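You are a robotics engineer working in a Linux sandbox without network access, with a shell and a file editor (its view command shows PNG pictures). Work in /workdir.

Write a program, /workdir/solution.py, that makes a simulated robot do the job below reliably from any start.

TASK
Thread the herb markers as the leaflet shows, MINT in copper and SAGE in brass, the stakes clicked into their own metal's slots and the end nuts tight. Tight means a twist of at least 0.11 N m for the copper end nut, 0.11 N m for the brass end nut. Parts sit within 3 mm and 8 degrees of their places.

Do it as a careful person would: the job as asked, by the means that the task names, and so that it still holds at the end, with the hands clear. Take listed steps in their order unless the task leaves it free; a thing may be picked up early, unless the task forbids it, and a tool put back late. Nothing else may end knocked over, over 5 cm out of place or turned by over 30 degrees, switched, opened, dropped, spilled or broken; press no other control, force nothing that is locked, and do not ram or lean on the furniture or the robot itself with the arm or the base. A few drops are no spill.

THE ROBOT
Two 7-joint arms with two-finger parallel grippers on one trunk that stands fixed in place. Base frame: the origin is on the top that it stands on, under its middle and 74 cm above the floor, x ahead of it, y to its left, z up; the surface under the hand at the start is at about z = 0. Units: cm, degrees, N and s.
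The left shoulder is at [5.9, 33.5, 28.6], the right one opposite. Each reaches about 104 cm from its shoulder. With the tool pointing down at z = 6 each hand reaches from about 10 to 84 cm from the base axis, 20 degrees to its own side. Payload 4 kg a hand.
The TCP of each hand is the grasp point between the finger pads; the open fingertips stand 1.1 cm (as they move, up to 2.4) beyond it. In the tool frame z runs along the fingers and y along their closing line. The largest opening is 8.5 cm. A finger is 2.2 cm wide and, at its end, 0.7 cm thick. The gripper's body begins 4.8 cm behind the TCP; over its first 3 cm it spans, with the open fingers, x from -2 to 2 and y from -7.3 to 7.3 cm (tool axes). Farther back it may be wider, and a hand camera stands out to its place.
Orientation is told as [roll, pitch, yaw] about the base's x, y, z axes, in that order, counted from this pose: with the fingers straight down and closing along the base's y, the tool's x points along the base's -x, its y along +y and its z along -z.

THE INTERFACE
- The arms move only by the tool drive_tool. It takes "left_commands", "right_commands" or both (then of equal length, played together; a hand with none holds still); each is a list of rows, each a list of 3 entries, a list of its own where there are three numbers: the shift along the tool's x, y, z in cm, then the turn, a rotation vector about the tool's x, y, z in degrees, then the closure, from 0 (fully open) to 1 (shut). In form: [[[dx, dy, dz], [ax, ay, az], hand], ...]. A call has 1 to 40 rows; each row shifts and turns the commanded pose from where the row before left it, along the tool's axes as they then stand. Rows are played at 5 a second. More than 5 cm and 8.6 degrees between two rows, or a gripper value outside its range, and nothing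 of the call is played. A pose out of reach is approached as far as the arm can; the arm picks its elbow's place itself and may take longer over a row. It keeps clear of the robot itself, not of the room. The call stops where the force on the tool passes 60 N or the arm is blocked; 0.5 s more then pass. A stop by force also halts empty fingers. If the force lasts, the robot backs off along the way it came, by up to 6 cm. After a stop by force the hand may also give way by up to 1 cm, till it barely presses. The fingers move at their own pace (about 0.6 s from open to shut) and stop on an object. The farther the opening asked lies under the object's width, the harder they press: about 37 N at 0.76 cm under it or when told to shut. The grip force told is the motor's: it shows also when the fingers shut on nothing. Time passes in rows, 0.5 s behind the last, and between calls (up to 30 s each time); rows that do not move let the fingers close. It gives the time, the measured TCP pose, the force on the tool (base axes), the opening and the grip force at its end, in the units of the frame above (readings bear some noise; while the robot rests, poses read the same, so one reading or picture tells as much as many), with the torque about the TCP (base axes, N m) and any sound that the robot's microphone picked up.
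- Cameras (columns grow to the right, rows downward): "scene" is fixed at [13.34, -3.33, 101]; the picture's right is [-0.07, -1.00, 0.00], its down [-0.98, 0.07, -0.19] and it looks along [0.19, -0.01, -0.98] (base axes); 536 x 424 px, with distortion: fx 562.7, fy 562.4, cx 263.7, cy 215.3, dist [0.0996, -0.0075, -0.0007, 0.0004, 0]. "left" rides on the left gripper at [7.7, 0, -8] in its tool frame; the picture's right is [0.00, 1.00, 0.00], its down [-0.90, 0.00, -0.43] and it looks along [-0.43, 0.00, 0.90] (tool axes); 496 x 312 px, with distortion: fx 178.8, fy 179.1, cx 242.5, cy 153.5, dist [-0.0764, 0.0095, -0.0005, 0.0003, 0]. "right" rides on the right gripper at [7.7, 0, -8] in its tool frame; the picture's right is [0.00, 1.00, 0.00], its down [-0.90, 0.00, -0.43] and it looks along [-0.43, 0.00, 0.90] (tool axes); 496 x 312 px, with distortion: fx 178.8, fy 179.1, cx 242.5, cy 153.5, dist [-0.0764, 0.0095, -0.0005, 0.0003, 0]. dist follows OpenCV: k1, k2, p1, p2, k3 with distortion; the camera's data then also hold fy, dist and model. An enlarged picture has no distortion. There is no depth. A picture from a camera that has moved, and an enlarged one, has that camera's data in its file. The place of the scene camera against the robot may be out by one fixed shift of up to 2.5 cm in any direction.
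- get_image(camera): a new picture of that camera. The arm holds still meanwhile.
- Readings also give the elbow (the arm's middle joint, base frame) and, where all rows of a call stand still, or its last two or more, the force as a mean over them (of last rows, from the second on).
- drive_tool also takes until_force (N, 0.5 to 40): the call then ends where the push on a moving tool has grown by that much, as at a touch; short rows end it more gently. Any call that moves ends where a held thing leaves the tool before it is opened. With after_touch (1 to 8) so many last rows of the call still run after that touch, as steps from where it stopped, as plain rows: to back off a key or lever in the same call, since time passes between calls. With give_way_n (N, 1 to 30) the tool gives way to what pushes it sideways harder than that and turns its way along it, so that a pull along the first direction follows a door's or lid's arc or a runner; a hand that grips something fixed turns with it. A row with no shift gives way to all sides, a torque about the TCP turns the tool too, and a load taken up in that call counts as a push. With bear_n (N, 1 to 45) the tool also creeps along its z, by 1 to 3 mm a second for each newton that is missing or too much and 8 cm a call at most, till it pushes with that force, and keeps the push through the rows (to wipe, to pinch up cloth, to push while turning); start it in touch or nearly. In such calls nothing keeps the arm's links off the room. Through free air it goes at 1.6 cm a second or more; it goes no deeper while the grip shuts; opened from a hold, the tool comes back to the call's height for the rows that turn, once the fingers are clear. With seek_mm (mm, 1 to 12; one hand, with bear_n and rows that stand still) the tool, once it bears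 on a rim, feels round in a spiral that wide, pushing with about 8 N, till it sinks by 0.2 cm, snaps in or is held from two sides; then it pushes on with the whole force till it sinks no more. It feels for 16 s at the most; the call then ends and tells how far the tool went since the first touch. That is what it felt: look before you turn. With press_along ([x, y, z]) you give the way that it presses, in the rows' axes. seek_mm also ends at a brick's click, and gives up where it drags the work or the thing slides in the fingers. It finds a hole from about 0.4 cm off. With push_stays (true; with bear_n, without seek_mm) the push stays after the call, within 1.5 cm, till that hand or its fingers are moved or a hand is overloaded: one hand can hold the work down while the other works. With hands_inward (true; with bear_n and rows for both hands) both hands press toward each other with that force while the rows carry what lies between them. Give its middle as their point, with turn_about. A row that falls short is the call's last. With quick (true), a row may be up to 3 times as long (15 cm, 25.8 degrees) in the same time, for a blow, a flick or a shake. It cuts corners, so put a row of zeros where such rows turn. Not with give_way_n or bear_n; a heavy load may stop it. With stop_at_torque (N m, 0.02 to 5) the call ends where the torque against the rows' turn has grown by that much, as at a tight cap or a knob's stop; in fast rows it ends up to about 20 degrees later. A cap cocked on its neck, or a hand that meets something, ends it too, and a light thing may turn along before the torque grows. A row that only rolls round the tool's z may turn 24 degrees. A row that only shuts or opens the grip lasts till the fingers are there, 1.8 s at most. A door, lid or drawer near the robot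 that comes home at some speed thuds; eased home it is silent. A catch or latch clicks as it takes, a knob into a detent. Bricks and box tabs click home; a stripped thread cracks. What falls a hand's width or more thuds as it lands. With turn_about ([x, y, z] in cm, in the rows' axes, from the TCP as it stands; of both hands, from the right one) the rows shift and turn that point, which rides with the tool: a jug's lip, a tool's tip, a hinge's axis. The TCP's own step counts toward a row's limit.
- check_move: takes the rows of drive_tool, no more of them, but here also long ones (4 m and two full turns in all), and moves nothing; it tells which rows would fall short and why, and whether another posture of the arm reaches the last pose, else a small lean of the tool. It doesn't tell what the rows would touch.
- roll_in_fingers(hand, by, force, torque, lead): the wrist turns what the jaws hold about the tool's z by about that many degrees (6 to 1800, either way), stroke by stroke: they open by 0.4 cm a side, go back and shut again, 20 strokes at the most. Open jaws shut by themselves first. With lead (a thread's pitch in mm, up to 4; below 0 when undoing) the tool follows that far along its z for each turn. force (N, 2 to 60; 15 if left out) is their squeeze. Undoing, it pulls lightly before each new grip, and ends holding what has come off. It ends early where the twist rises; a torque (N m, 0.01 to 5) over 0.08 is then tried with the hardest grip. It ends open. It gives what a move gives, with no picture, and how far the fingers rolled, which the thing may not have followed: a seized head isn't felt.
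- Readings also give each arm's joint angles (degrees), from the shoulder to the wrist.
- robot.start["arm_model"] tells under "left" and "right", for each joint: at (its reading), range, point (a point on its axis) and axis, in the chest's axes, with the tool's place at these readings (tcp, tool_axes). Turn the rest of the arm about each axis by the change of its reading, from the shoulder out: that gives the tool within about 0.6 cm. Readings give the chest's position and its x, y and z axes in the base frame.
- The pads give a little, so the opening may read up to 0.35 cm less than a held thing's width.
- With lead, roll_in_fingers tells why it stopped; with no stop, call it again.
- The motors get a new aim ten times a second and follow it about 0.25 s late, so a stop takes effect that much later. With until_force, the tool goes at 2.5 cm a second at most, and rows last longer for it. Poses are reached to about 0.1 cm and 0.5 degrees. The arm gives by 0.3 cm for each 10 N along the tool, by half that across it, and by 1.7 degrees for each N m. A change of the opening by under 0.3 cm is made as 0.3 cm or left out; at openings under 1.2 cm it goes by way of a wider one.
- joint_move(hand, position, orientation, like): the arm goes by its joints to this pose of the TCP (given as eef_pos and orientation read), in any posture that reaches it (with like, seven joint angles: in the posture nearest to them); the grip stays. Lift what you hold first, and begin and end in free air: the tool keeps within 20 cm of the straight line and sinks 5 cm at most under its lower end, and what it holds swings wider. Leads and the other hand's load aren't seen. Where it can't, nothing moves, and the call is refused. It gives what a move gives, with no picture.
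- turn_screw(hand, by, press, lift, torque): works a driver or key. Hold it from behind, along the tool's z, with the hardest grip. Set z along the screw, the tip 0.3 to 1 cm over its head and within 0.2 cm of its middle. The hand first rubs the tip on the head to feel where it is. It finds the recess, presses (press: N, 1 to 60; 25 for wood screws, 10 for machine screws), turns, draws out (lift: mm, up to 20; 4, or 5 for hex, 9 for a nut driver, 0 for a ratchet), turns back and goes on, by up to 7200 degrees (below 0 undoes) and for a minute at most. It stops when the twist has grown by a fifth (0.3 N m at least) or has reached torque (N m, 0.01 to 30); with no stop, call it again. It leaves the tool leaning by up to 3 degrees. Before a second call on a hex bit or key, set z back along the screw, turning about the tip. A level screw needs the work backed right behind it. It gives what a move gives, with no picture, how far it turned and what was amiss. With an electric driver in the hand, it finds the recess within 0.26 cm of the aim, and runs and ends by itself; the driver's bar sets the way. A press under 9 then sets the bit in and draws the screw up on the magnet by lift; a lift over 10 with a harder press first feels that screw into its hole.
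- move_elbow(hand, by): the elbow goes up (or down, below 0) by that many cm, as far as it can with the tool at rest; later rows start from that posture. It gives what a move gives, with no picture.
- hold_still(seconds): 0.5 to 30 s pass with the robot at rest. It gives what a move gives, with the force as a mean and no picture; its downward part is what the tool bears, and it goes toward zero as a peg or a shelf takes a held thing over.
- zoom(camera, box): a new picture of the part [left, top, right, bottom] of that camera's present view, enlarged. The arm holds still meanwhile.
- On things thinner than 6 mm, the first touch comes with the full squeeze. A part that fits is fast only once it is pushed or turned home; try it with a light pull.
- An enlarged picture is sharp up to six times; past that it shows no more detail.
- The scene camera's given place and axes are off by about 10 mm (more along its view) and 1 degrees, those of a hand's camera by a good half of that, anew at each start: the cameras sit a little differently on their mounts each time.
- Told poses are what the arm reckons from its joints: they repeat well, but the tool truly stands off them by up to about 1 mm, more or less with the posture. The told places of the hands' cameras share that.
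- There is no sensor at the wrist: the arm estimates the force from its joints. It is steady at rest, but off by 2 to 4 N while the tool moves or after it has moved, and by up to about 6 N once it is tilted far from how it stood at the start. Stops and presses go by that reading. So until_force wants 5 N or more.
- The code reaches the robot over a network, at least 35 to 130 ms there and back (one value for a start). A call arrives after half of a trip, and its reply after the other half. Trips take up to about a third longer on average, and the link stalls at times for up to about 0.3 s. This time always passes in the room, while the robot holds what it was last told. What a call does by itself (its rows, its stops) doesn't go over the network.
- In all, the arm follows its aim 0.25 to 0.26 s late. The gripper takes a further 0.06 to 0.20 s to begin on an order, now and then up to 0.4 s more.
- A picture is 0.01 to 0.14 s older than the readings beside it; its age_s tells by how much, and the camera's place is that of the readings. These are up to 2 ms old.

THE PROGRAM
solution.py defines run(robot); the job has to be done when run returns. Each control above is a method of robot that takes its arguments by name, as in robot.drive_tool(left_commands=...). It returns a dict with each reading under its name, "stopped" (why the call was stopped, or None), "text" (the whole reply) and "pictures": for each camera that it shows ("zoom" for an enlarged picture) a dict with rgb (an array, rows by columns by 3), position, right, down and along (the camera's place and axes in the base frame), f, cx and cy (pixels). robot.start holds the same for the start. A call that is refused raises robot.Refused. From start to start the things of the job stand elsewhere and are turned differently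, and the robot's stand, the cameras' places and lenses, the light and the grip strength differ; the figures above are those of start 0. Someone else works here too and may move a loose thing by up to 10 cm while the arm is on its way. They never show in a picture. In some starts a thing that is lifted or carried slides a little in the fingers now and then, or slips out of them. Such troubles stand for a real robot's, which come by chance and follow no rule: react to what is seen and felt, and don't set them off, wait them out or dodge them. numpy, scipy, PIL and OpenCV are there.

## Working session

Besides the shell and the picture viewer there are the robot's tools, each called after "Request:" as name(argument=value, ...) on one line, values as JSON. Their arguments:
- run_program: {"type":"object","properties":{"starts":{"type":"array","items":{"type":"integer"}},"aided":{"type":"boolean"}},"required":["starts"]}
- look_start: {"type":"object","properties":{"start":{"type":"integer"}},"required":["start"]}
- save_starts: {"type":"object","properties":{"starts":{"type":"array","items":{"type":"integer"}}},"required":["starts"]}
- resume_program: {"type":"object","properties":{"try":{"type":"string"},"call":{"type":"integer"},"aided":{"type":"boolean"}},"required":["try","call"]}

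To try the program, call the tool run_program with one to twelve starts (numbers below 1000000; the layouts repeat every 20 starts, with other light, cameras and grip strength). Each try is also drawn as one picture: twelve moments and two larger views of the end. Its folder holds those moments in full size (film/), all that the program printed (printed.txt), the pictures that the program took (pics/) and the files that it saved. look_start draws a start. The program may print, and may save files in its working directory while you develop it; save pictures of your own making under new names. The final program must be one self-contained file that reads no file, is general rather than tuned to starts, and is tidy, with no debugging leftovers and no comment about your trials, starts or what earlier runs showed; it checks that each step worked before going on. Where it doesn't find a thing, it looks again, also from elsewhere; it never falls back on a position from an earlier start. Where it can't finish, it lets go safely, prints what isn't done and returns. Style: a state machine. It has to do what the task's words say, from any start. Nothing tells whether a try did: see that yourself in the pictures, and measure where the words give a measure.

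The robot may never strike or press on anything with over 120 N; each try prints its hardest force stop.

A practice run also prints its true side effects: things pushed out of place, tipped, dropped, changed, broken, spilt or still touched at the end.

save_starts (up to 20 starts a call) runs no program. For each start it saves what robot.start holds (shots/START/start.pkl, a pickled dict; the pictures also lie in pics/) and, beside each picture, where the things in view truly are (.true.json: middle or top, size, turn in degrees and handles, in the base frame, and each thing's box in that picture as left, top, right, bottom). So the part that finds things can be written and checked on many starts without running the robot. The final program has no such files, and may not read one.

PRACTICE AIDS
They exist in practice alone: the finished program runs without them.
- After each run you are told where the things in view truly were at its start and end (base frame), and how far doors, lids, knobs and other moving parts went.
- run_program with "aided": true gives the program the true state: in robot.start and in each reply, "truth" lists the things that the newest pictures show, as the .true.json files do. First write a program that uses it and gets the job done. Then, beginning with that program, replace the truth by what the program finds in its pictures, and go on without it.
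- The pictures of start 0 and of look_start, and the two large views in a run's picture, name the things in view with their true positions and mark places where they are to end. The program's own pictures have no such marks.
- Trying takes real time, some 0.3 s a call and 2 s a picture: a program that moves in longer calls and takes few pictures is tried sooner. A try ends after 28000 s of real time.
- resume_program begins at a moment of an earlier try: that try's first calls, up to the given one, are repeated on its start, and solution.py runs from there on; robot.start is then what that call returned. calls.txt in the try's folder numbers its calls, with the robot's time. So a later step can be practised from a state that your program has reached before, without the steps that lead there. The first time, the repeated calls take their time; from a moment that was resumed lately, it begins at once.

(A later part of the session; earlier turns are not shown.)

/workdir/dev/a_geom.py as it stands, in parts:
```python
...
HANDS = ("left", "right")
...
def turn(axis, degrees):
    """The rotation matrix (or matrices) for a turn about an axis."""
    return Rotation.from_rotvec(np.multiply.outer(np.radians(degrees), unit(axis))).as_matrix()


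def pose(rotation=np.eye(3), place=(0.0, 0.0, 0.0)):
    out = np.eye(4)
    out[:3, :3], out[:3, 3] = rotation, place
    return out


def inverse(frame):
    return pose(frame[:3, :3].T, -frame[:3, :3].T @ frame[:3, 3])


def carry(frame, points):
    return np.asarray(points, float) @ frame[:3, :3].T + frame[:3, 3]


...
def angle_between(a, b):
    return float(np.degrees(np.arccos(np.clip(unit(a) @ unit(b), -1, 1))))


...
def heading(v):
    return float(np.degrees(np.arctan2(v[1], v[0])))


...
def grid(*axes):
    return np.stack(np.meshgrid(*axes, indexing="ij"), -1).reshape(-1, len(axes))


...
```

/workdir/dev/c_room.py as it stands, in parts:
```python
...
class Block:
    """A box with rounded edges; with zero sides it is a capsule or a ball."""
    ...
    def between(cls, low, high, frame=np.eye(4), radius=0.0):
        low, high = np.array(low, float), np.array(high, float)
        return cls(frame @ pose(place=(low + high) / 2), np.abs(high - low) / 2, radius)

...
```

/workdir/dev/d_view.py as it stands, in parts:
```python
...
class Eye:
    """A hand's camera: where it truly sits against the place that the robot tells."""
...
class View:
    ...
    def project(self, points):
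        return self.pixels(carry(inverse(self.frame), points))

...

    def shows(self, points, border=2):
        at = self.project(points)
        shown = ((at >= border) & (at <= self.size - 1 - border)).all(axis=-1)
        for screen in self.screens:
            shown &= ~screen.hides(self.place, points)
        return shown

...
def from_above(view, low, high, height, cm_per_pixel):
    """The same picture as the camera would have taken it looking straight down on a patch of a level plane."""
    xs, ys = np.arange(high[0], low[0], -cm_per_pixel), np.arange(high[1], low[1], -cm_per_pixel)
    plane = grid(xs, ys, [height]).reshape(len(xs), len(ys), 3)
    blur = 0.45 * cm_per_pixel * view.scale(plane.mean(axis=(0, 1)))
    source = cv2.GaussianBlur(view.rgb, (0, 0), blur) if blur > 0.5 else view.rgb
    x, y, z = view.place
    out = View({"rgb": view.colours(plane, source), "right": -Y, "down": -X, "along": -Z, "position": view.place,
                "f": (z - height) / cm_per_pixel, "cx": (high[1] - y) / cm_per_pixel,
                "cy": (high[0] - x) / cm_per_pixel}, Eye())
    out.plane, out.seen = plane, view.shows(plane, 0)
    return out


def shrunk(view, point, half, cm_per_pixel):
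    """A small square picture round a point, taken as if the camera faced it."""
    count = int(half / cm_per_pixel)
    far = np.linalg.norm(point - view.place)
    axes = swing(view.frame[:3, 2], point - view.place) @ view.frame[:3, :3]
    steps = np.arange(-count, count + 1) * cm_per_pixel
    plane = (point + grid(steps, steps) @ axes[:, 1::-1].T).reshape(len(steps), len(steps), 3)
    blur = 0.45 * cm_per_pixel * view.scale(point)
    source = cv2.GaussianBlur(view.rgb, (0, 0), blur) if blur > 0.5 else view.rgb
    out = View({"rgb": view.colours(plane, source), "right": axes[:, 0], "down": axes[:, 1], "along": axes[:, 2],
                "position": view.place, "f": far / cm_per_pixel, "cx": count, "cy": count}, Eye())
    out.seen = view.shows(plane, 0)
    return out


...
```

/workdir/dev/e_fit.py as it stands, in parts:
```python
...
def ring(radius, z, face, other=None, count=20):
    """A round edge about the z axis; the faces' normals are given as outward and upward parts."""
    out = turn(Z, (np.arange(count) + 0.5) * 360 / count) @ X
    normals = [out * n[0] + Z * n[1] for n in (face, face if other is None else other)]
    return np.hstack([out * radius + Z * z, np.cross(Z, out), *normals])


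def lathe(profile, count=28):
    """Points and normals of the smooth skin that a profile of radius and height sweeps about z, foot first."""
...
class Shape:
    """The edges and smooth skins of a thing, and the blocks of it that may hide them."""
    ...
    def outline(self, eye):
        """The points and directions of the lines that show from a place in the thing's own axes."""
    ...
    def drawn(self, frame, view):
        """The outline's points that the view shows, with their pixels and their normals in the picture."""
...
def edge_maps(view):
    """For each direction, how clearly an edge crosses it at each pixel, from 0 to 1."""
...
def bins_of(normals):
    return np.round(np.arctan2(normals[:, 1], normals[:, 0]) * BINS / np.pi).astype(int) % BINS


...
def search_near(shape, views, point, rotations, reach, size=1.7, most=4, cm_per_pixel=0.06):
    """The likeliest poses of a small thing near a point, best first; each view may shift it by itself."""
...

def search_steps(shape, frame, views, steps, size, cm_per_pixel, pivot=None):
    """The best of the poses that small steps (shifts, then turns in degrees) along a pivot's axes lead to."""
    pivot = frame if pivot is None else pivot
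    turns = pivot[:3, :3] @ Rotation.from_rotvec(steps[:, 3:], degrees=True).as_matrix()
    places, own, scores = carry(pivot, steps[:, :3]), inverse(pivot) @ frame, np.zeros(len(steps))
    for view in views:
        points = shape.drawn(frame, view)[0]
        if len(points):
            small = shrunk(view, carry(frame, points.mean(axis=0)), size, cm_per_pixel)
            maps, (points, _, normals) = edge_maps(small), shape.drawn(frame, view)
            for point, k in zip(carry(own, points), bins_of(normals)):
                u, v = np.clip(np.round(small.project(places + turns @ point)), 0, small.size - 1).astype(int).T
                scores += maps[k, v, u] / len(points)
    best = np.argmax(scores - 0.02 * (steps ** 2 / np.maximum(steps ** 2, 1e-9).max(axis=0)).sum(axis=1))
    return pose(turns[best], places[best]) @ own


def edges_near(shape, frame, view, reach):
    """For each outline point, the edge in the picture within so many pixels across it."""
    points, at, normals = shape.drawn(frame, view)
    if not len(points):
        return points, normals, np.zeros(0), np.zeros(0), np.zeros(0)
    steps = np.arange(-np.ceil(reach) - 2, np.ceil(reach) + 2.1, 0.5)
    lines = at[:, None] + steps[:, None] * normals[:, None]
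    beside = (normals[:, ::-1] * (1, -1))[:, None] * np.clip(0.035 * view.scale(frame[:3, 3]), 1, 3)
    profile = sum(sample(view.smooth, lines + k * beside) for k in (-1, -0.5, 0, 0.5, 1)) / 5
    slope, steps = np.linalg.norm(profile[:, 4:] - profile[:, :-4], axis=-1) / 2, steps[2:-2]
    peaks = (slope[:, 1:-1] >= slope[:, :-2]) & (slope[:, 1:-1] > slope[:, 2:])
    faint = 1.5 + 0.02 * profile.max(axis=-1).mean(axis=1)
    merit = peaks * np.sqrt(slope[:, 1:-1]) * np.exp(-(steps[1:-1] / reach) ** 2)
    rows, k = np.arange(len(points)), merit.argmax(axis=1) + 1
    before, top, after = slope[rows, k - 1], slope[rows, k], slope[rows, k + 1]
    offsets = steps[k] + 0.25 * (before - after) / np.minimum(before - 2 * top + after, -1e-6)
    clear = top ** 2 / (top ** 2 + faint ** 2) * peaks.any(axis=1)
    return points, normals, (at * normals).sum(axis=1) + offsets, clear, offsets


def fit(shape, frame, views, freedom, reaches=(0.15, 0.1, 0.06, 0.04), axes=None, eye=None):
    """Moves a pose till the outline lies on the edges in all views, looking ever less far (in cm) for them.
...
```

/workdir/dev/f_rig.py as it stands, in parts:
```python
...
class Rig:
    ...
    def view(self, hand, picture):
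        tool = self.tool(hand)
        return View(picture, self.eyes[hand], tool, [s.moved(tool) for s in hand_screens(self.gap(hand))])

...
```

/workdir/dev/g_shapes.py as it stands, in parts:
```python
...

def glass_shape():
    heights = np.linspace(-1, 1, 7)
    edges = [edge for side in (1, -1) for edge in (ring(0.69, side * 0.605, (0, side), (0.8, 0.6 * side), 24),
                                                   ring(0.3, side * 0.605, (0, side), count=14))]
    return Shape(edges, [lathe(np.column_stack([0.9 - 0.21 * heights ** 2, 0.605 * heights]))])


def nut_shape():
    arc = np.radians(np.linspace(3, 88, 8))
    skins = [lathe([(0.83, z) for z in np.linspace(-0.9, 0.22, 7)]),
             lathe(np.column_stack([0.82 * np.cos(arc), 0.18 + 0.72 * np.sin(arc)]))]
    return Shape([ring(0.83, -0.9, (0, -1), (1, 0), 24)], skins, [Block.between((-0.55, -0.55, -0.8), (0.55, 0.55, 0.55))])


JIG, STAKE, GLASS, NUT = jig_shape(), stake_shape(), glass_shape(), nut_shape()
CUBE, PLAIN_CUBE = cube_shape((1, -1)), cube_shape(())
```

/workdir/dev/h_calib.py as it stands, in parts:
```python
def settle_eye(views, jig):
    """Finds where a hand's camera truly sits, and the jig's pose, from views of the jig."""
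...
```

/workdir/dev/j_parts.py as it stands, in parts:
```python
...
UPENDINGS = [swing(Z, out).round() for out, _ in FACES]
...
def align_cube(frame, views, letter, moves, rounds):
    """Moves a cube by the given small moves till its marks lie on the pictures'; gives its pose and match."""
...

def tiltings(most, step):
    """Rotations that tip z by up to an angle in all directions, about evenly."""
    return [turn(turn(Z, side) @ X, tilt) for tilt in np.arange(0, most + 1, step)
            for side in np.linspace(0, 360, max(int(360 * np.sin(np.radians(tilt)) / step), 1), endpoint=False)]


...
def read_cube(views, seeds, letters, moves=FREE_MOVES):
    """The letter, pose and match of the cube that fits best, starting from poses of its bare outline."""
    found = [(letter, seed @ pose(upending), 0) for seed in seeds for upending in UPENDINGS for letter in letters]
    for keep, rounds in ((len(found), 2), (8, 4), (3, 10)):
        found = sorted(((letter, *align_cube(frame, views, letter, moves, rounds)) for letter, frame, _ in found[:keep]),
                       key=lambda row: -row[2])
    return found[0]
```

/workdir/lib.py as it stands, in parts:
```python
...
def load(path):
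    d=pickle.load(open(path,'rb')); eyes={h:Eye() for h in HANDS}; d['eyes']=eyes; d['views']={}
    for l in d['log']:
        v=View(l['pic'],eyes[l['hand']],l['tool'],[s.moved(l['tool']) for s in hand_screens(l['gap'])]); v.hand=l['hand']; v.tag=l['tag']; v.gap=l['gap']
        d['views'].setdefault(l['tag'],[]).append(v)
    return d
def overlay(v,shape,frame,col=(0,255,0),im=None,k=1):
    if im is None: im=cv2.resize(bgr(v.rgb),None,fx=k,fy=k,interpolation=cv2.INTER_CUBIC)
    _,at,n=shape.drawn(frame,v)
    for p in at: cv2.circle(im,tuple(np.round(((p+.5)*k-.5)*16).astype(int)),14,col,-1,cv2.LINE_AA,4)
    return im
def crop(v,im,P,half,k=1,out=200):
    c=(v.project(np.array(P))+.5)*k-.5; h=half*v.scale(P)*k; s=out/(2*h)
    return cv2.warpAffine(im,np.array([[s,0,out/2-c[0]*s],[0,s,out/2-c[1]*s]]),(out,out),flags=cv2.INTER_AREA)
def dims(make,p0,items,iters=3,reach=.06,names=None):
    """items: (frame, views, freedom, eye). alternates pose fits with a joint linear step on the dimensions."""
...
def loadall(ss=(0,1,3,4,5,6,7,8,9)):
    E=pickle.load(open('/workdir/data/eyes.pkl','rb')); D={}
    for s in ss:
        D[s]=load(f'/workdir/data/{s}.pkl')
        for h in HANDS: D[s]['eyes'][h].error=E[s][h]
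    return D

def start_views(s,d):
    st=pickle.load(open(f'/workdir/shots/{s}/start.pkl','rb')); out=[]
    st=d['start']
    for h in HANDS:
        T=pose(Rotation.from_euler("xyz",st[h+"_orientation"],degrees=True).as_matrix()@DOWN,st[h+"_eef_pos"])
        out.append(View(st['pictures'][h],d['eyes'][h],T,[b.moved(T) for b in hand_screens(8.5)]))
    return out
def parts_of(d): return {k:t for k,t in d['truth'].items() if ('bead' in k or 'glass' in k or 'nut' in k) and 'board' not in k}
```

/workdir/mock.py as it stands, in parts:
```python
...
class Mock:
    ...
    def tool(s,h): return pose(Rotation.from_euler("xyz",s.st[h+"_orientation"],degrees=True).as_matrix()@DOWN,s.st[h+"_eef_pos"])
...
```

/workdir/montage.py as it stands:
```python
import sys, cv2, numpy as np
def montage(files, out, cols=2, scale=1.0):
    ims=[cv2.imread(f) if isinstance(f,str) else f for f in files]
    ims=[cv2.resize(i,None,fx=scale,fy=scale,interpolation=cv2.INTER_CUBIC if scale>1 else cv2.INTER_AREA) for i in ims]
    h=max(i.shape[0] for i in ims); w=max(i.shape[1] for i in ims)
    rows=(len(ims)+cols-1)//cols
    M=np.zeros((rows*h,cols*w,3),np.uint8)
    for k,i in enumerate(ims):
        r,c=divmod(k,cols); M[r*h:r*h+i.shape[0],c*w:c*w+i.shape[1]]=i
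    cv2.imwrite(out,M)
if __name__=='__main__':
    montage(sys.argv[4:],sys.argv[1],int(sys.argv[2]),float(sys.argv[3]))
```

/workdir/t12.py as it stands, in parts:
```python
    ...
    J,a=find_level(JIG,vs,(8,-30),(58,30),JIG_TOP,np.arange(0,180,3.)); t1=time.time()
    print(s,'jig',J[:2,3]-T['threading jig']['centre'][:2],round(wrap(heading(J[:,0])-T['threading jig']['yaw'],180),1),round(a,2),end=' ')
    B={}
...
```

View /workdir/v/m.png

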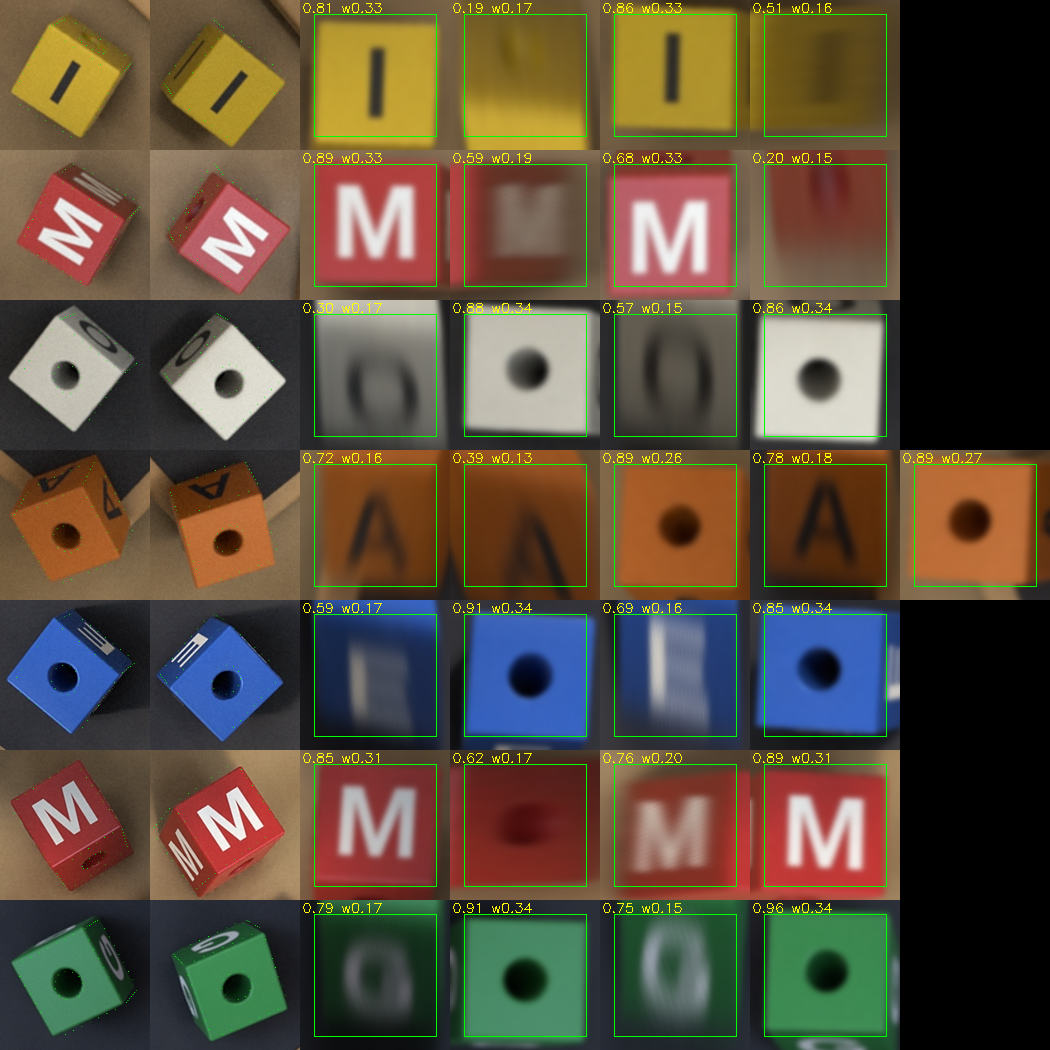

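```bash
cd /workdir; cat > t20.py <<'EOF'
from lib import *
D=loadall()
L=dict(red='M',yellow='I',pink='N',teal='T',purple='S',orange='A',green='G',blue='E',white='O',grey='R')
for s,d in D.items():
    out=[]
    for k,vs in d['views'].items():
        if 'letter' not in k or d['truth'][k]['tilt']: continue
        t=d['truth'][k]; c=np.array(t['centre']); P=[]
        for v in vs:
            F=pose(turn(Z,t['yaw']),c); F=search_steps(CUBE,F,[v],grid(np.arange(-.4,.41,.03),np.arange(-.4,.41,.03),[0],[0],[0],[0]),2,.03)
            F,m=align_cube(F,[shrunk(v,c,2.6,.03)],L[k.split()[0]],np.diag([.03,.03,.05,2,2,2])[[0,1,5]],10); P.append(F[:3,3]-c)
        out.append((P[1]-P[0])@vs[0].tool[:3,:2])
    print(s,'along/across baseline',np.array(out)[:,1],np.array(out)[:,0],'age',[l['pic'].get('age_s') for l in d['log'][-2:]])
EOF
python3 t20.py
```

```text
0 along/across baseline [-0.09 -0.09 -0.07 -0.08 -0.09 -0.1  -0.09 -0.07] [0.02 0.07 0.05 0.   0.05 0.01 0.09 0.07] age [0.041, 0.019]
1 along/across baseline [-0.13 -0.12 -0.08 -0.15 -0.12 -0.14 -0.14] [-0.17 -0.16 -0.15 -0.19 -0.12 -0.14 -0.17] age [0.1, 0.076]
3 along/across baseline [-0.1  -0.05 -0.11 -0.09 -0.12 -0.07] [-0.11 -0.16 -0.13 -0.16 -0.08 -0.12] age [0.047, 0.052]
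4 along/across baseline [-0.04 -0.08 -0.05 -0.04 -0.08 -0.05] [0.01 0.   0.02 0.02 0.   0.03] age [0.044, 0.025]
5 along/across baseline [-0.12 -0.08 -0.1  -0.12 -0.16 -0.1  -0.12] [-0.04 -0.05  0.02 -0.06 -0.06 -0.04 -0.  ] age [0.106, 0.12]
6 along/across baseline [-0.13 -0.12 -0.14 -0.11 -0.1  -0.14 -0.12] [-0.13 -0.19 -0.14 -0.21 -0.15 -0.14 -0.19] age [0.019, 0.018]
7 along/across baseline [-0.13 -0.11 -0.06 -0.09 -0.09 -0.04] [ 0.02 -0.03  0.05 -0.02  0.04  0.01] age [0.115, 0.098]
8 along/across baseline [ 0.   -0.01  0.06  0.    0.02 -0.03  0.01 -0.04] [-0.07 -0.05 -0.1  -0.11 -0.12 -0.1  -0.07 -0.08] age [0.095, 0.085]
9 along/across baseline [-0.05 -0.06 -0.08 -0.1  -0.07 -0.08 -0.09] [-0.09 -0.06 -0.05 -0.04 -0.09 -0.06 -0.08] age [0.031, 0.027]
```

```bash
cd /workdir; cat > t21.py <<'EOF'
from lib import *
import shutil
D=loadall(); E={}
for s,d in D.items():
    E[s]={}; t=d['truth']['threading jig']
    for h in HANDS:
        old=d['eyes'][h].error; d['eyes'][h].error=np.eye(4)
        J=pose(turn(Z,t['yaw']),np.array(t['centre'])+(0,0,3.7))
        vs=[v for v in d['views']['jig'] if v.hand==h]; J,a=settle_eye(vs,J); y0=heading(J[:,0]); z0=J[2,3]
        more=[v for v in d['views']['survey']+d['views']['middle']+start_views(s,d)[HANDS.index(h):][:1] if v.eye is d['eyes'][h]]
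        J,a=fit(JIG,J,vs+more*6,(1,1,1,.01,.01,2),(.12,.08,.06,.04,.04),eye=d['eyes'][h]); E[s][h]=d['eyes'][h].error
        print(s,h,'yaw %.2f -> %.2f (true %d) z %.2f -> %.2f'%(y0,heading(J[:,0]),t['yaw'],z0,J[2,3]),J[:2,3]-t['centre'][:2],round(a,2))
pickle.dump(E,open('data/eyes.pkl','wb'))
EOF
python3 t21.py; python3 t20.py | cut -c1-150
```

```text
0 left yaw 0.80 -> 0.72 (true 1) z 7.29 -> 7.26 [ 0.02 -0.09] 0.84
0 right yaw 0.54 -> 0.41 (true 1) z 7.36 -> 7.33 [ 0.08 -0.05] 0.88
1 left yaw 81.68 -> 82.45 (true 82) z 7.22 -> 7.18 [ 0.08 -0.1 ] 0.88
1 right yaw 81.95 -> 82.10 (true 82) z 7.39 -> 7.38 [-0.04 -0.09] 0.83
3 left yaw 52.89 -> 53.61 (true 54) z 7.30 -> 7.28 [-0.08 -0.05] 0.86
3 right yaw 53.15 -> 53.44 (true 54) z 7.39 -> 7.38 [-0.05  0.  ] 0.73
4 left yaw 164.35 -> 163.97 (true 164) z 7.31 -> 7.27 [-0.03 -0.03] 0.65
4 right yaw 164.29 -> 163.99 (true 164) z 7.33 -> 7.32 [-0.02  0.04] 0.9
5 left yaw -52.27 -> -52.25 (true -52) z 7.32 -> 7.25 [0.08 0.11] 0.88
5 right yaw -52.62 -> -52.60 (true -52) z 7.35 -> 7.33 [0.13 0.04] 0.87
6 left yaw -98.38 -> -97.41 (true -97) z 7.21 -> 7.21 [0.13 0.02] 0.84
6 right yaw -97.17 -> -97.48 (true -97) z 7.51 -> 7.51 [ 0.01 -0.02] 0.85
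7 left yaw -156.06 -> -156.11 (true -156) z 7.29 -> 7.30 [0.1  0.13] 0.84
7 right yaw -156.32 -> -156.60 (true -156) z 7.44 -> 7.42 [0.09 0.01] 0.85
8 left yaw -14.54 -> -13.97 (true -14) z 7.35 -> 7.30 [0.1  0.12] 0.88
8 right yaw -14.17 -> -14.15 (true -14) z 7.39 -> 7.38 [ 0.07 -0.03] 0.93
9 left yaw -19.18 -> -18.70 (true -19) z 7.26 -> 7.23 [-0.09  0.01] 0.83
9 right yaw -18.74 -> -19.04 (true -19) z 7.41 -> 7.41 [-0.01 -0.02] 0.82
0 along/across baseline [-0.11 -0.11 -0.09 -0.1  -0.11 -0.12 -0.11 -0.09] [-0.03  0.01 -0.   -0.05 -0.01 -0.05  0.03  0.  ] age [0.041, 0.019]
1 along/across baseline [-0.15 -0.14 -0.1  -0.17 -0.14 -0.16 -0.16] [-0.02 -0.01  0.   -0.04  0.03  0.01 -0.02] age [0.1, 0.076]
3 along/across baseline [-0.1  -0.05 -0.11 -0.09 -0.12 -0.07] [ 0.02 -0.03 -0.01 -0.04  0.04  0.  ] age [0.047, 0.052]
4 along/across baseline [-0.06 -0.1  -0.07 -0.06 -0.1  -0.07] [-0.05 -0.06 -0.04 -0.05 -0.06 -0.04] age [0.044, 0.025]
5 along/across baseline [-0.15 -0.12 -0.12 -0.15 -0.18 -0.13 -0.15] [-0.03 -0.03  0.03 -0.04 -0.05 -0.03  0.01] age [0.106, 0.12]
6 along/across baseline [-0.13 -0.12 -0.13 -0.11 -0.09 -0.14 -0.12] [ 0.05 -0.01  0.03 -0.04  0.03  0.04 -0.01] age [0.019, 0.018]
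7 along/across baseline [-0.13 -0.1  -0.06 -0.09 -0.09 -0.05] [ 0.03 -0.03  0.05 -0.02  0.04  0.01] age [0.115, 0.098]
8 along/across baseline [-0.06 -0.08 -0.   -0.06 -0.04 -0.1  -0.06 -0.1 ] [ 0.02  0.05  0.01 -0.01 -0.02 -0.    0.04  0.01] age [0.095, 0.085]
9 along/across baseline [-0.09 -0.1  -0.12 -0.14 -0.11 -0.11 -0.13] [-0.01  0.02  0.02  0.04 -0.01  0.02  0.  ] age [0.031, 0.027]
```

```bash
cd /workdir
python3 t18.py
```

```text
0 orange 0 | level 0.93   2 tipped 0.88   3 [-0.01 -0.11 -0.34] 0.2 0.5 BAD
1 pink l 0 | level 0.95 178 tipped 0.87 178 [ 0.09 -0.04 -0.37] 0.2 0.5 BAD
1 blue l 0 | level 0.93   1 tipped 0.93   1 [ 0.09 -0.07 -0.38] 0.2 0.5 BAD
1 orange 0 | level 0.89   2 tipped 0.82  14 [ 0.04 -0.12 -0.39] 0.2 0.5 BAD
1 white  0 | level 0.88 179 tipped 0.89 179 [ 0.04 -0.05 -0.4 ] 0.2 0.5 BAD
3 green  90 | level 0.83  89 tipped 0.84  87 [-0.08 -0.1  -0.15] 0.2 0.5 BAD
3 purple 0 | level 0.93   0 tipped 0.99 170 [ 0.11 -0.09 -0.19] 0.2 0.5 BAD
5 teal l 0 | level 0.97   2 tipped 0.97   2 [ 0.05  0.12 -0.33] 0.2 0.5 BAD
5 green  0 | level 0.95   2 tipped 0.95   2 [ 0.05  0.05 -0.41] 0.1 0.5 BAD
5 orange 0 | level 0.93   2 tipped 0.85  12 [ 0.06  0.1  -0.33] 0.1 0.4 BAD
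78 [ 0.02  0.01 -0.23  0.93] [0.07 0.08 0.09 0.03]
```

```bash
cd /workdir; cat > t22.py <<'EOF'
from lib import *
import time,sys
D=loadall(); ims=[]; rng=np.random.default_rng(0)
for s,d in D.items():
    for k,vs in d['views'].items():
        if not('glass' in k or 'nut' in k): continue
        t=d['truth'][k]; c=np.array(t['centre']); p=c+rng.normal(0,.25,3); t0=time.time(); S=GLASS if 'glass' in k else NUT
        res=[]
        for rots,free in (([np.eye(3)],(.01,.01)),([r for r in tiltings(90,10) if r[2,2]<.1],(10,10)),(tiltings(60,10)[7:],(10,10))):
            res.append(max((fit(S,f,vs,(.3,.3,.3,*free,.01),(.12,.08,.05,.04)) for f in search_near(S,vs,p,rots,.8,most=2)),key=lambda r:r[1]))
        F,a=max(res,key=lambda r:r[1])
        print(s,k[:6],t['tilt'],['%.2f %3.0f'%(a,angle_between(F[:3,2],Z)) for F,a in res],F[:3,3]-c,'%.1f'%(time.time()-t0))
        ims+=[crop(v,overlay(v,S,F,k=3),c,1.6,3,140) for v in vs]
montage(ims,'v/m.png',12,1)
EOF
python3 t22.py
```

```text
0 glass4 0 ['0.45   0', '0.40  88', '0.54  17'] [0.05 0.07 0.13] 0.3
0 glass3 0 ['0.45   0', '0.36  89', '0.48  28'] [-0.09  0.05  0.53] 0.2
0 copper 0 ['0.71   0', '0.41  88', '0.76  23'] [ 0.04 -0.05 -0.07] 0.3
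0 brass  0 ['0.71   0', '0.44  92', '0.42  24'] [-0.04 -0.08 -0.07] 0.3
1 glass2 0 ['0.47   0', '0.39  91', '0.53  14'] [ 0.01 -0.    0.18] 0.2
1 glass2 0 ['0.54   0', '0.40  91', '0.57  13'] [ 0.02 -0.12  0.05] 0.3
1 copper 0 ['0.66   0', '0.47  91', '0.75  21'] [-0.02 -0.03 -0.01] 0.3
1 brass  0 ['0.70   0', '0.50  92', '0.74  14'] [-0.05 -0.13 -0.01] 0.3
3 glass4 0 ['0.54   0', '0.41  84', '0.59  10'] [ 0.13 -0.07  0.01] 0.3
3 glass2 0 ['0.54   0', '0.43  91', '0.51  17'] [-0.    0.02 -0.06] 0.2
3 copper 0 ['0.69   0', '0.48  92', '0.77  17'] [ 0.01 -0.05  0.01] 0.3
3 brass  0 ['0.76   0', '0.60  91', '0.60  16'] [-0.02  0.02 -0.  ] 0.3
4 glass1 0 ['0.52   0', '0.40  90', '0.55  15'] [0.   0.12 0.01] 0.3
4 glass2 0 ['0.54   0', '0.41  91', '0.63  10'] [ 0.19 -0.05 -0.2 ] 0.3
4 copper 0 ['0.73   0', '0.54  88', '0.77  21'] [ 0.01 -0.15 -0.09] 0.3
4 brass  88 ['0.32   0', '0.80  88', '0.59  20'] [ 0.11 -0.1  -0.08] 0.3
5 glass1 0 ['0.42   0', '0.33  90', '0.55  11'] [0.08 0.04 0.04] 0.2
5 glass1 90 ['0.29   0', '0.72  89', '0.31  39'] [ 0.06  0.03 -0.25] 0.2
5 copper 90 ['0.41   0', '0.80  90', '0.69  62'] [ 0.12 -0.06 -0.02] 0.3
5 brass  0 ['0.84   0', '0.39  93', '0.81  20'] [ 0.04 -0.02 -0.15] 0.3
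6 glass3 0 ['0.48   0', '0.40  92', '0.56  13'] [0.05 0.17 0.29] 0.2
6 glass2 90 ['0.25   0', '0.62  90', '0.31  22'] [ 0.06 -0.08  0.06] 0.2
6 copper 0 ['0.75   0', '0.45  92', '0.76  22'] [ 0.04 -0.05 -0.01] 0.3
6 brass  0 ['0.78   0', '0.52  89', '0.66  16'] [0.08 0.07 0.13] 0.2
7 glass4 0 ['0.49   0', '0.44  89', '0.45  26'] [0.03 0.   0.27] 0.2
7 glass3 90 ['0.29   0', '0.70  89', '0.34  18'] [ 0.06 -0.02 -0.13] 0.2
7 copper 0 ['0.57   0', '0.52  93', '0.40  18'] [-0.05 -0.02 -0.  ] 0.3
7 brass  0 ['0.80   0', '0.58  93', '0.74  19'] [ 0.07  0.   -0.02] 0.3
8 glass3 90 ['0.35   0', '0.71  90', '0.41  16'] [ 0.15  0.03 -0.09] 0.2
8 copper 0 ['0.71   0', '0.48  93', '0.71  21'] [ 0.13 -0.04 -0.2 ] 0.3
8 brass  0 ['0.75   0', '0.41  95', '0.77  17'] [ 0.12 -0.03 -0.11] 0.3
8 glass1 0 ['0.50   0', '0.44  93', '0.59  11'] [0.14 0.07 0.04] 0.3
9 glass3 0 ['0.46   0', '0.41  91', '0.65   9'] [ 0.08 -0.04  0.07] 0.2
9 copper 0 ['0.63   0', '0.39  88', '0.63  25'] [ 0.    0.04 -0.05] 0.3
9 brass  0 ['0.78   0', '0.49  94', '0.76  19'] [-0.    0.05 -0.01] 0.3
9 glass1 37 ['0.33   0', '0.41  88', '0.59  36'] [-0.07  0.09  0.01] 0.3
```

View /workdir/v/m.png

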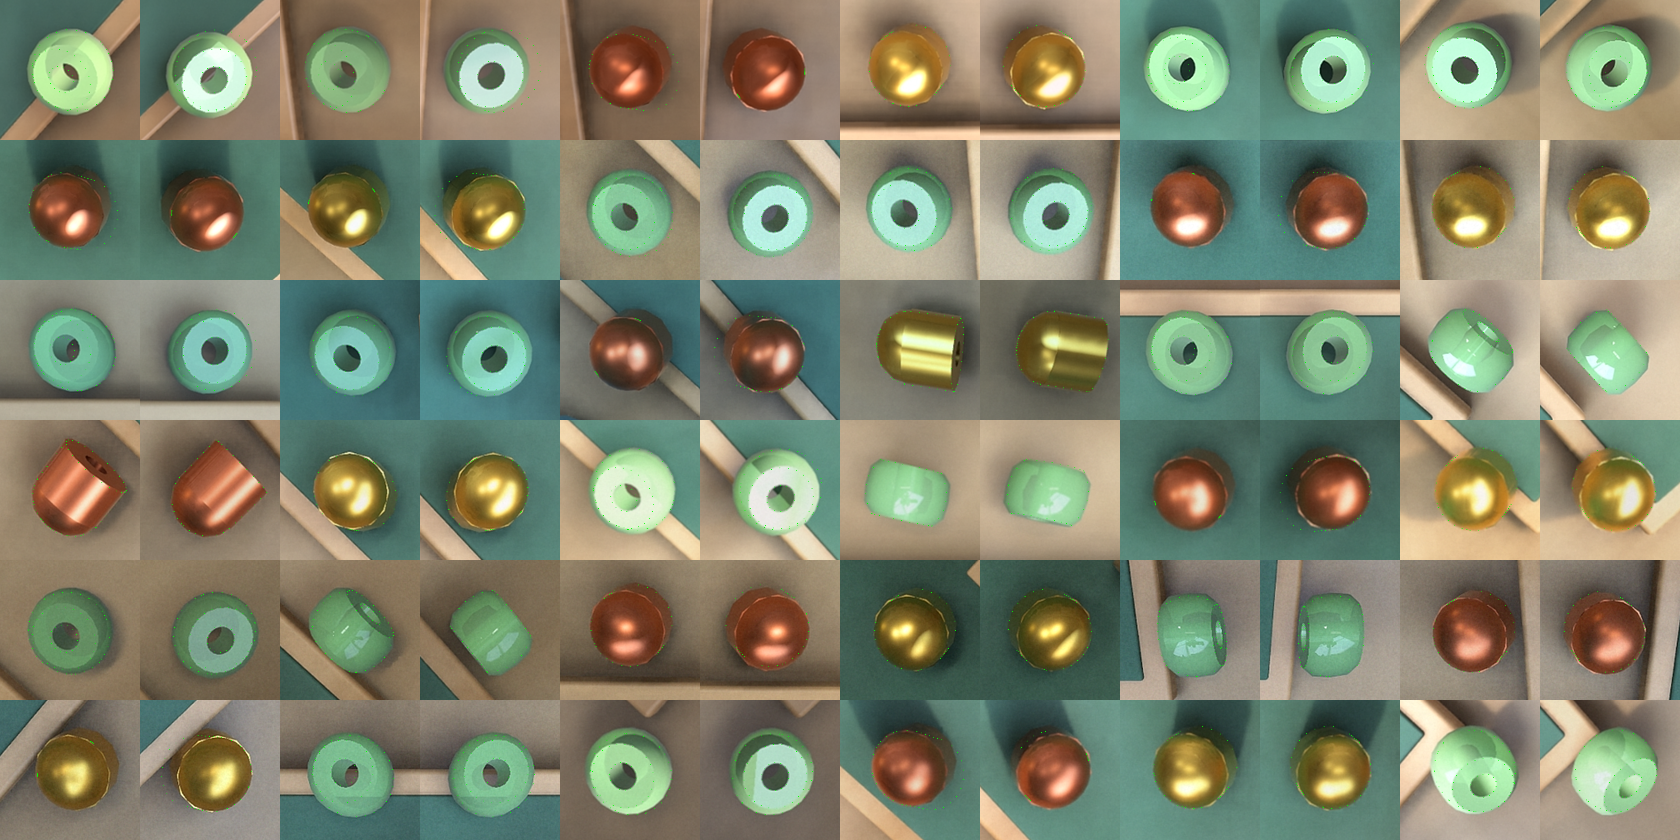

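```bash
cd /workdir; cat > t23.py <<'EOF'
from lib import *
D=loadall(); e=load('runs/013_start3/log.pkl')
def glass(p):
    R,h,re,rh=p; heights=np.linspace(-1,1,7)
    edges=[edge for side in (1,-1) for edge in (ring(re,side*h,(0,side),count=24),ring(rh,side*h,(0,side),count=14))]
    return Shape(edges,[lathe(np.column_stack([R-(R-re)*heights**2,h*heights]))])
def nut(p):
    r,zs,rd,zc,top,bot=p; arc=np.radians(np.linspace(20,88,7))
    skins=[lathe([(r,z) for z in np.linspace(bot,zs,7)]),lathe(np.column_stack([rd*np.cos(arc),zc+(top-zc)*np.sin(arc)]))]
    return Shape([ring(r,bot,(0,-1),(1,0),24),ring(r,zs,(1,0),(.6,.8),24)],skins,[Block.between((-0.55,-0.55,-0.8),(0.55,0.55,0.55))])
for name,make,p0 in (('glass',glass,(.9,.6,.685,.3)),('nut',nut,(.83,.25,.82,.1,.9,-.9))):
    S=make(p0); items=[]
    for s,d in D.items():
        for k,vs in d['views'].items():
            if name not in k: continue
            t=d['truth'][k]; c=np.array(t['centre'])
            if 5<t['tilt']<80: continue
            rots=[np.eye(3)] if t['tilt']==0 else [r for r in tiltings(90,10) if r[2,2]<.1]; free=(.2,.2,.2,.01,.01,.01) if t['tilt']==0 else (.2,.2,.2,5,5,.01)
            F,a=fit(S,search_near(S,vs,c,rots,.3,most=1)[0],vs,free,(.08,.05)); items.append([F,vs,free,None])
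    p=dims(make,p0,items,4,.05)
    S=make(p); ims=[crop(v,overlay(v,S,it[0],k=4),it[0][:3,3],1.3,4,240) for it in items[2:12:3]+items[9:10] for v in it[1][:1]]
    montage(ims,'v/%s.png'%name,6,1)
montage(['v/glass.png','v/nut.png'],'v/m.png',1,1)
EOF
python3 t23.py
```

```text
[0.902 0.605 0.695 0.3  ] agree 0.47 0.39
[0.905 0.607 0.702 0.3  ] agree 0.5 0.41
[0.909 0.608 0.709 0.3  ] agree 0.53 0.4
[0.913 0.61  0.714 0.3  ] agree 0.55 0.38
[ 0.83   0.25   0.831  0.099  0.907 -0.897] agree 0.71 0.52
[ 0.83   0.247  0.821  0.14   0.91  -0.896] agree 0.71 0.53
[ 0.829  0.248  0.822  0.154  0.915 -0.892] agree 0.71 0.53
[ 0.829  0.248  0.799  0.233  0.919 -0.888] agree 0.72 0.53
```

View /workdir/v/m.png

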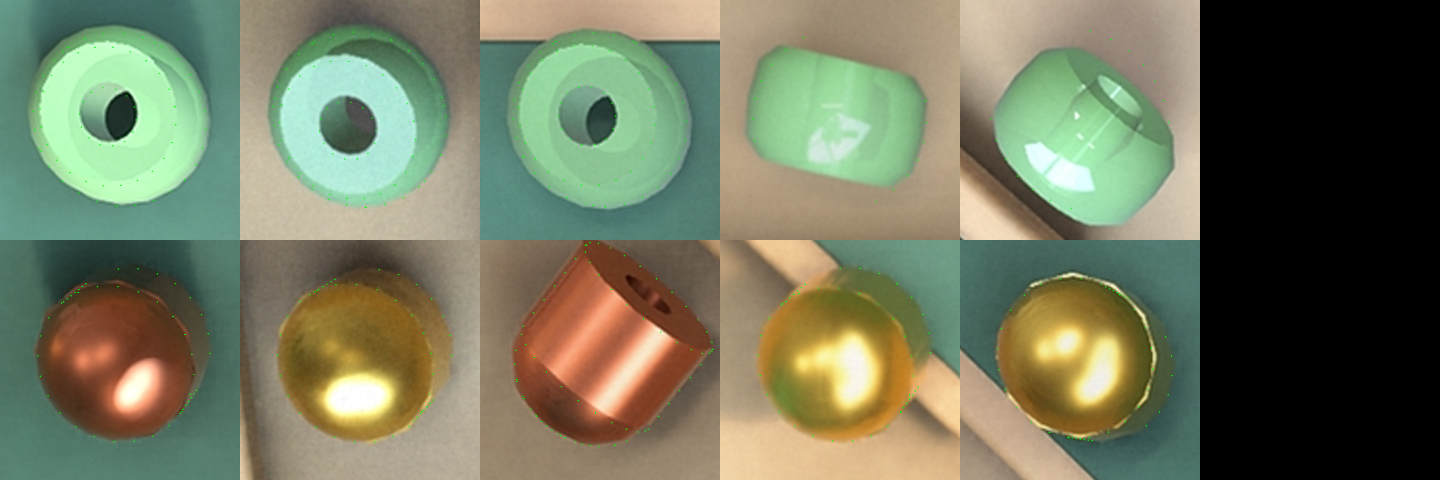

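```bash
cd /workdir; sed -i 's/(.9,.6,.685,.3)/(.92,.6,.76,.3)/; s/(.83,.25,.82,.1,.9,-.9)/(.83,.25,.8,.23,.91,-.89)/' t23.py; python3 t23.py
```

```text
[0.921 0.61  0.756 0.3  ] agree 0.56 0.48
[0.923 0.618 0.752 0.299] agree 0.56 0.49
[0.925 0.624 0.749 0.299] agree 0.57 0.5
[0.927 0.629 0.746 0.299] agree 0.58 0.51
[ 0.83   0.248  0.798  0.244  0.915 -0.889] agree 0.72 0.53
[ 0.83   0.245  0.784  0.282  0.915 -0.89 ] agree 0.72 0.53
[ 0.83   0.243  0.793  0.265  0.916 -0.89 ] agree 0.72 0.53
[ 0.829  0.239  0.782  0.292  0.914 -0.89 ] agree 0.72 0.53
```

```bash
cd /workdir; python3 - <<'EOF'
p='/workdir/dev/g_shapes.py'; s=open(p).read()
a=s.index("def glass_shape"); b=s.index("JIG, STAKE, GLASS")
s=s[:a]+'''def glass_shape():
    heights = np.linspace(-1, 1, 7)
    edges = [ring(radius, side * 0.61, (0, side), count=count) for side in (1, -1) for radius, count in ((0.75, 24), (0.3, 14))]
    return Shape(edges, [lathe(np.column_stack([0.92 - 0.17 * heights ** 2, 0.61 * heights]))])


def nut_shape():
    arc = np.radians(np.linspace(20, 88, 7))
    skins = [lathe([(0.83, z) for z in np.linspace(-0.89, 0.25, 7)]),
             lathe(np.column_stack([0.8 * np.cos(arc), 0.24 + 0.67 * np.sin(arc)]))]
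    return Shape([ring(0.83, -0.89, (0, -1), (1, 0), 24), ring(0.83, 0.25, (1, 0), (0.6, 0.8), 24)], skins,
                 [Block.between((-0.55, -0.55, -0.8), (0.55, 0.55, 0.55))])


'''+s[b:]
open(p,'w').write(s)

p='/workdir/dev/e_fit.py'; s=open(p).read()
a=s.index("def search_steps"); b=s.index("def edges_near")
s=s[:a]+'''def search_steps(shape, frames, view, steps, pivot, size=2.4, cm_per_pixel=0.04):
    """The best pose that one of the steps along a pivot's axes (a shift, then a turn) makes of one of the frames."""
    turns = pivot[:3, :3] @ Rotation.from_rotvec(steps[:, 3:], degrees=True).as_matrix()
    places, shown = carry(pivot, steps[:, :3]), shape.drawn(frames[0], view)[0]
    small = shrunk(view, carry(frames[0], shown.mean(axis=0) if len(shown) else np.zeros(3)), size, cm_per_pixel)
    maps = edge_maps(small)
    scores = np.tile(-0.02 * (steps ** 2 / np.maximum(steps ** 2, 1e-9).max(axis=0)).sum(axis=1), (len(frames), 1))
    for frame, row in zip(frames, scores):
        points = shape.drawn(frame, view)[0]
        normals = shape.normals(frame, small, points)
        for point, k in zip(carry(inverse(pivot) @ frame, points), bins_of(normals)):
            u, v = np.clip(np.round(small.project(places + turns @ point)), 0, small.size - 1).astype(int).T
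            row += maps[k, v, u] / len(points)
    k, best = np.unravel_index(scores.argmax(), scores.shape)
    return pose(turns[best], places[best]) @ inverse(pivot) @ frames[k]


'''+s[b:]
s=s.replace("""        points = shape.drawn(frame, view)[0]
        normals = shape.normals(frame, small, points)
""","""        points, _, normals = shape.drawn(frame, small)
""")
open(p,'w').write(s)
p='/workdir/dev/d_view.py'; s=open(p).read()
s=s.replace('''"f": far / cm_per_pixel, "cx": count, "cy": count}, Eye())
    out.seen = view.shows(plane, 0)''','''"f": far / cm_per_pixel, "cx": count, "cy": count}, Eye(), view.tool, view.screens)
    out.seen = view.frames(plane)''')
s=s.replace('''    def shows(self, points, border=2):
        at = self.project(points)
        shown = ((at >= border) & (at <= self.size - 1 - border)).all(axis=-1)
''','''    def frames(self, points):
        at = self.project(points)
        return ((at >= 1) & (at <= self.size - 2)).all(axis=-1)

    def shows(self, points):
        shown = self.frames(points)
''').replace("view.shows(plane, 0)","view.shows(plane)")
open(p,'w').write(s)

p='/workdir/dev/j_parts.py'; s=open(p).read()
a=s.index("def tiltings")
s=s[:a]+'''def read_cube(views, seeds, letters, moves):
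    """The letter, pose and match of the cube that fits best, starting from poses of its bare outline."""
    found = [(letter, seed @ pose(upending), 0) for seed in seeds for upending in UPENDINGS for letter in letters]
    for keep, rounds in ((len(found), 2), (8, 4), (3, 10)):
        found = sorted(((letter, *align_cube(frame, views, letter, moves, rounds)) for letter, frame, _ in found[:keep]),
                       key=lambda row: -row[2])
    return found[0]


def tint_of(rgb):
    """A colour as a point whose angle is its hue and whose distance from nought is its strength."""
    red, green, blue = np.log(np.asarray(rgb) + 6)
    return np.array([red - (green + blue) / 2, 0.866 * (green - blue)])


def tint_at(views, point):
    discs = [shrunk(view, point, 0.7, 0.07).rgb for view in views]
    band = np.abs(np.hypot(*(np.indices(discs[0].shape[:2]) - len(discs[0]) // 2)) - 7.5) < 2
    return tint_of(np.median(np.vstack([disc[band] for disc in discs]), axis=0))


class Kind:
    """A sort of small part. Its frame lies in its middle, with z up its hole."""

    def __init__(self, name, shape, hue, strength, letter=None):
        self.name, self.shape, self.hue, self.strength, self.letter = name, shape, hue, strength, letter
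        self.half, self.radius, self.hold = {CUBE: (0.9, 0.9, 0.2), GLASS: (0.6, 0.92, 0.3), NUT: (0.9, 0.84, 0.6)}[shape]
        self.ups = [Z, -Z] if shape is GLASS or letter in ("I", "N", "O") else [Z]

    def unlike(self, tint):
        along, across = turn(Z, -self.hue)[:2, :2] @ tint - (self.strength, 0)
        return float(np.hypot(along / (0.08 + 0.22 * self.strength), across / (0.07 + 0.05 * self.strength)))

    def depth(self, frame):
        """How far the part reaches below its middle."""
        up = np.abs(frame[2, :3])
        if self.letter:
            return self.half * up.sum()
        return self.half * up[2] + self.radius * np.hypot(*up[:2])


CUBES = {letter: Kind(f"{letter} bead", CUBE, hue, strength, letter) for letter, hue, strength in (
    ("M", 0, 0.73), ("A", 35, 0.93), ("I", 54, 1.0), ("G", 131, 0.53), ("T", 179, 0.84), ("E", 217, 0.75),
    ("S", 271, 0.54), ("N", 323, 0.34), ("O", 0, 0.0), ("R", 217, 0.1))}
GLASS_BEAD = Kind("glass bead", GLASS, 127, 0.26)
NUTS = {"copper": Kind("copper end nut", NUT, 25, 0.7), "brass": Kind("brass end nut", NUT, 50, 0.83)}
KINDS = [*CUBES.values(), GLASS_BEAD, *NUTS.values()]


def tiltings(tilts, step):
    """Rotations that tip z by each of the angles in all directions, about a step apart."""
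    return [turn(turn(Z, side) @ X, tilt) for tilt in tilts
            for side in np.linspace(0, 360, max(int(360 * np.sin(np.radians(tilt)) / step), 1), endpoint=False)]


LEVEL_CUBES = list(turn(Z, np.arange(0, 90, 5.0)))
TIPPED_CUBES = [tip @ spin for tip in tiltings((22, 33, 44), 11) for spin in turn(Z, np.arange(0, 90, 10.0))]
LEVEL_ROUNDS, TIPPED_ROUNDS = tiltings((0, 90), 10), tiltings((25, 35, 45, 60), 10)
FREE_MOVES = np.diag([0.03, 0.03, 0.05, 2, 2, 2])
LEVEL_MOVES = FREE_MOVES[[0, 1, 2, 5]]
CUBE_MATCH, ROUND_MATCH = 0.8, 0.36


def recognise(views, point, may_lean):
    """The kind and pose of the part near a point and whether it lies level, or None if there is no such thing."""
    kinds = sorted(KINDS, key=lambda kind, tint=tint_at(views, point): kind.unlike(tint))[:3]
    small = [shrunk(view, point, 3.0, 0.04) for view in views]

    def cube(level):
        seeds = search_near(PLAIN_CUBE, views, point, LEVEL_CUBES if level else TIPPED_CUBES, 1.1, most=3 if level else 5)
        letter, frame, match = read_cube(small, seeds, [kind.letter for kind in kinds if kind.letter],
                                         LEVEL_MOVES if level else FREE_MOVES)
        return match - CUBE_MATCH - 0.03 * (not level), CUBES[letter], frame, level

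    def round_part(level):
        kind, lean = next(kind for kind in kinds if not kind.letter), 0.01 if level else 8
        frame, match = max((fit(kind.shape, seed, views, (0.3, 0.3, 0.3, lean, lean, 8), (0.12, 0.08, 0.05, 0.04), np.eye(3))
                            for seed in search_near(kind.shape, views, point, LEVEL_ROUNDS if level else TIPPED_ROUNDS, 1.1)),
                           key=lambda pair: pair[1])
        return match - ROUND_MATCH - 0.12 * (not level), kind, frame, level

    for reader in [cube] + [round_part] * any(not kind.letter for kind in kinds):
        found = reader(True)
        if may_lean or found[0] < 0.05:
            found = max(found, reader(False), key=lambda row: row[0])
        print('   ', reader.__name__, found[1].name, round(found[0], 2), found[3], end='')
        if found[0] > 0 and found[1].unlike(tint_at(views, found[2][:3, 3])) < 4.5:
            return found[1:]
    return None
'''
open(p,'w').write(s)
EOF
cat > t24.py <<'EOF'
from lib import *
import time,sys,io,contextlib
D=loadall(); rng=np.random.default_rng(0); R=pickle.load(open('data/scene.pkl','rb')); M={}
L=dict(red='M',yellow='I',pink='N',teal='T',purple='S',orange='A',green='G',blue='E',white='O',grey='R')
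t0=time.time(); n=0
for s,d in D.items():
    for k,t in parts_of(d).items():
        if k not in d['views']: continue
        vs=d['views'][k]; c=np.array(t['centre']); p=c+rng.normal(0,.25,3); buf=io.StringIO(); n+=1
        with contextlib.redirect_stdout(buf): r=recognise(vs,p,c[2]<1.5)
        want=L[k.split()[0]]+' bead' if 'letter' in k else 'glass bead' if 'glass' in k else k
        for part in buf.getvalue().split('    ')[1:]:
            w=part.split(); M.setdefault((w[0],want.split()[-1] if 'letter' not in k else 'cube'),[]).append(float(w[-2]))
        if r is None: print(s,k,t['tilt'],'NONE',buf.getvalue()); continue
        kind,F,level=r; a=min(angle_between(F[:3,:3]@u,Z) for u in kind.ups)
        if kind.name!=want or abs(a-t['tilt'])>6 or np.linalg.norm((F[:3,3]-c)*(1,1,.5))>.3: print(s,k,t['tilt'],round(a),F[:3,3]-c,buf.getvalue())
print((time.time()-t0)/n,{k:(min(v),max(v)) for k,v in M.items()})
EOF
python3 t24.py
```

```text
0 glass38_-19 0 90 [ 0.02 -0.08 -0.27]     cube G bead -0.31 False    round_part glass bead 0.17 True
0 purple letter bead 0 180 [-0.04 -0.11 -0.26]     cube S bead 0.13 True
1 glass21_-33 0 90 [-0.04 -0.05  0.06]     cube T bead -0.21 True    round_part glass bead 0.35 True
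3 glass26_-36 0 90 [ 0.01 -0.02 -0.17]     cube T bead -0.38 False    round_part glass bead 0.21 True
4 glass16_-24 0 90 [ 0.03  0.07 -0.22]     cube T bead -0.31 True    round_part glass bead 0.35 True
5 glass18_-28 0 90 [ 0.06  0.01 -0.01]     cube T bead -0.2 True    round_part glass bead 0.22 True
6 glass35_-39 0 90 [0.1  0.06 0.04]     cube G bead -0.5 False    round_part glass bead 0.23 True
7 pink letter bead 90 90 [0.08 0.07 0.23]     cube N bead -0.08 True    round_part copper end nut 0.01 True
7 brass end nut 0 NONE     cube G bead -0.32 True    round_part glass bead 0.13 True
8 glass17_-22 0 90 [0.11 0.01 0.14]     cube T bead -0.24 False    round_part glass bead 0.27 True
9 glass17_-19 37 90 [-0.03  0.07 -0.05]     cube G bead -0.4 False    round_part glass bead 0.23 True
0.9094379701112446 {('cube', 'bead'): (-0.5, -0.2), ('round_part', 'bead'): (0.14, 0.35), ('cube', 'cube'): (-0.08, 0.17), ('cube', 'nut'): (-0.47, -0.26), ('round_part', 'nut'): (0.13, 0.45), ('round_part', 'cube'): (0.01, 0.01)}
```

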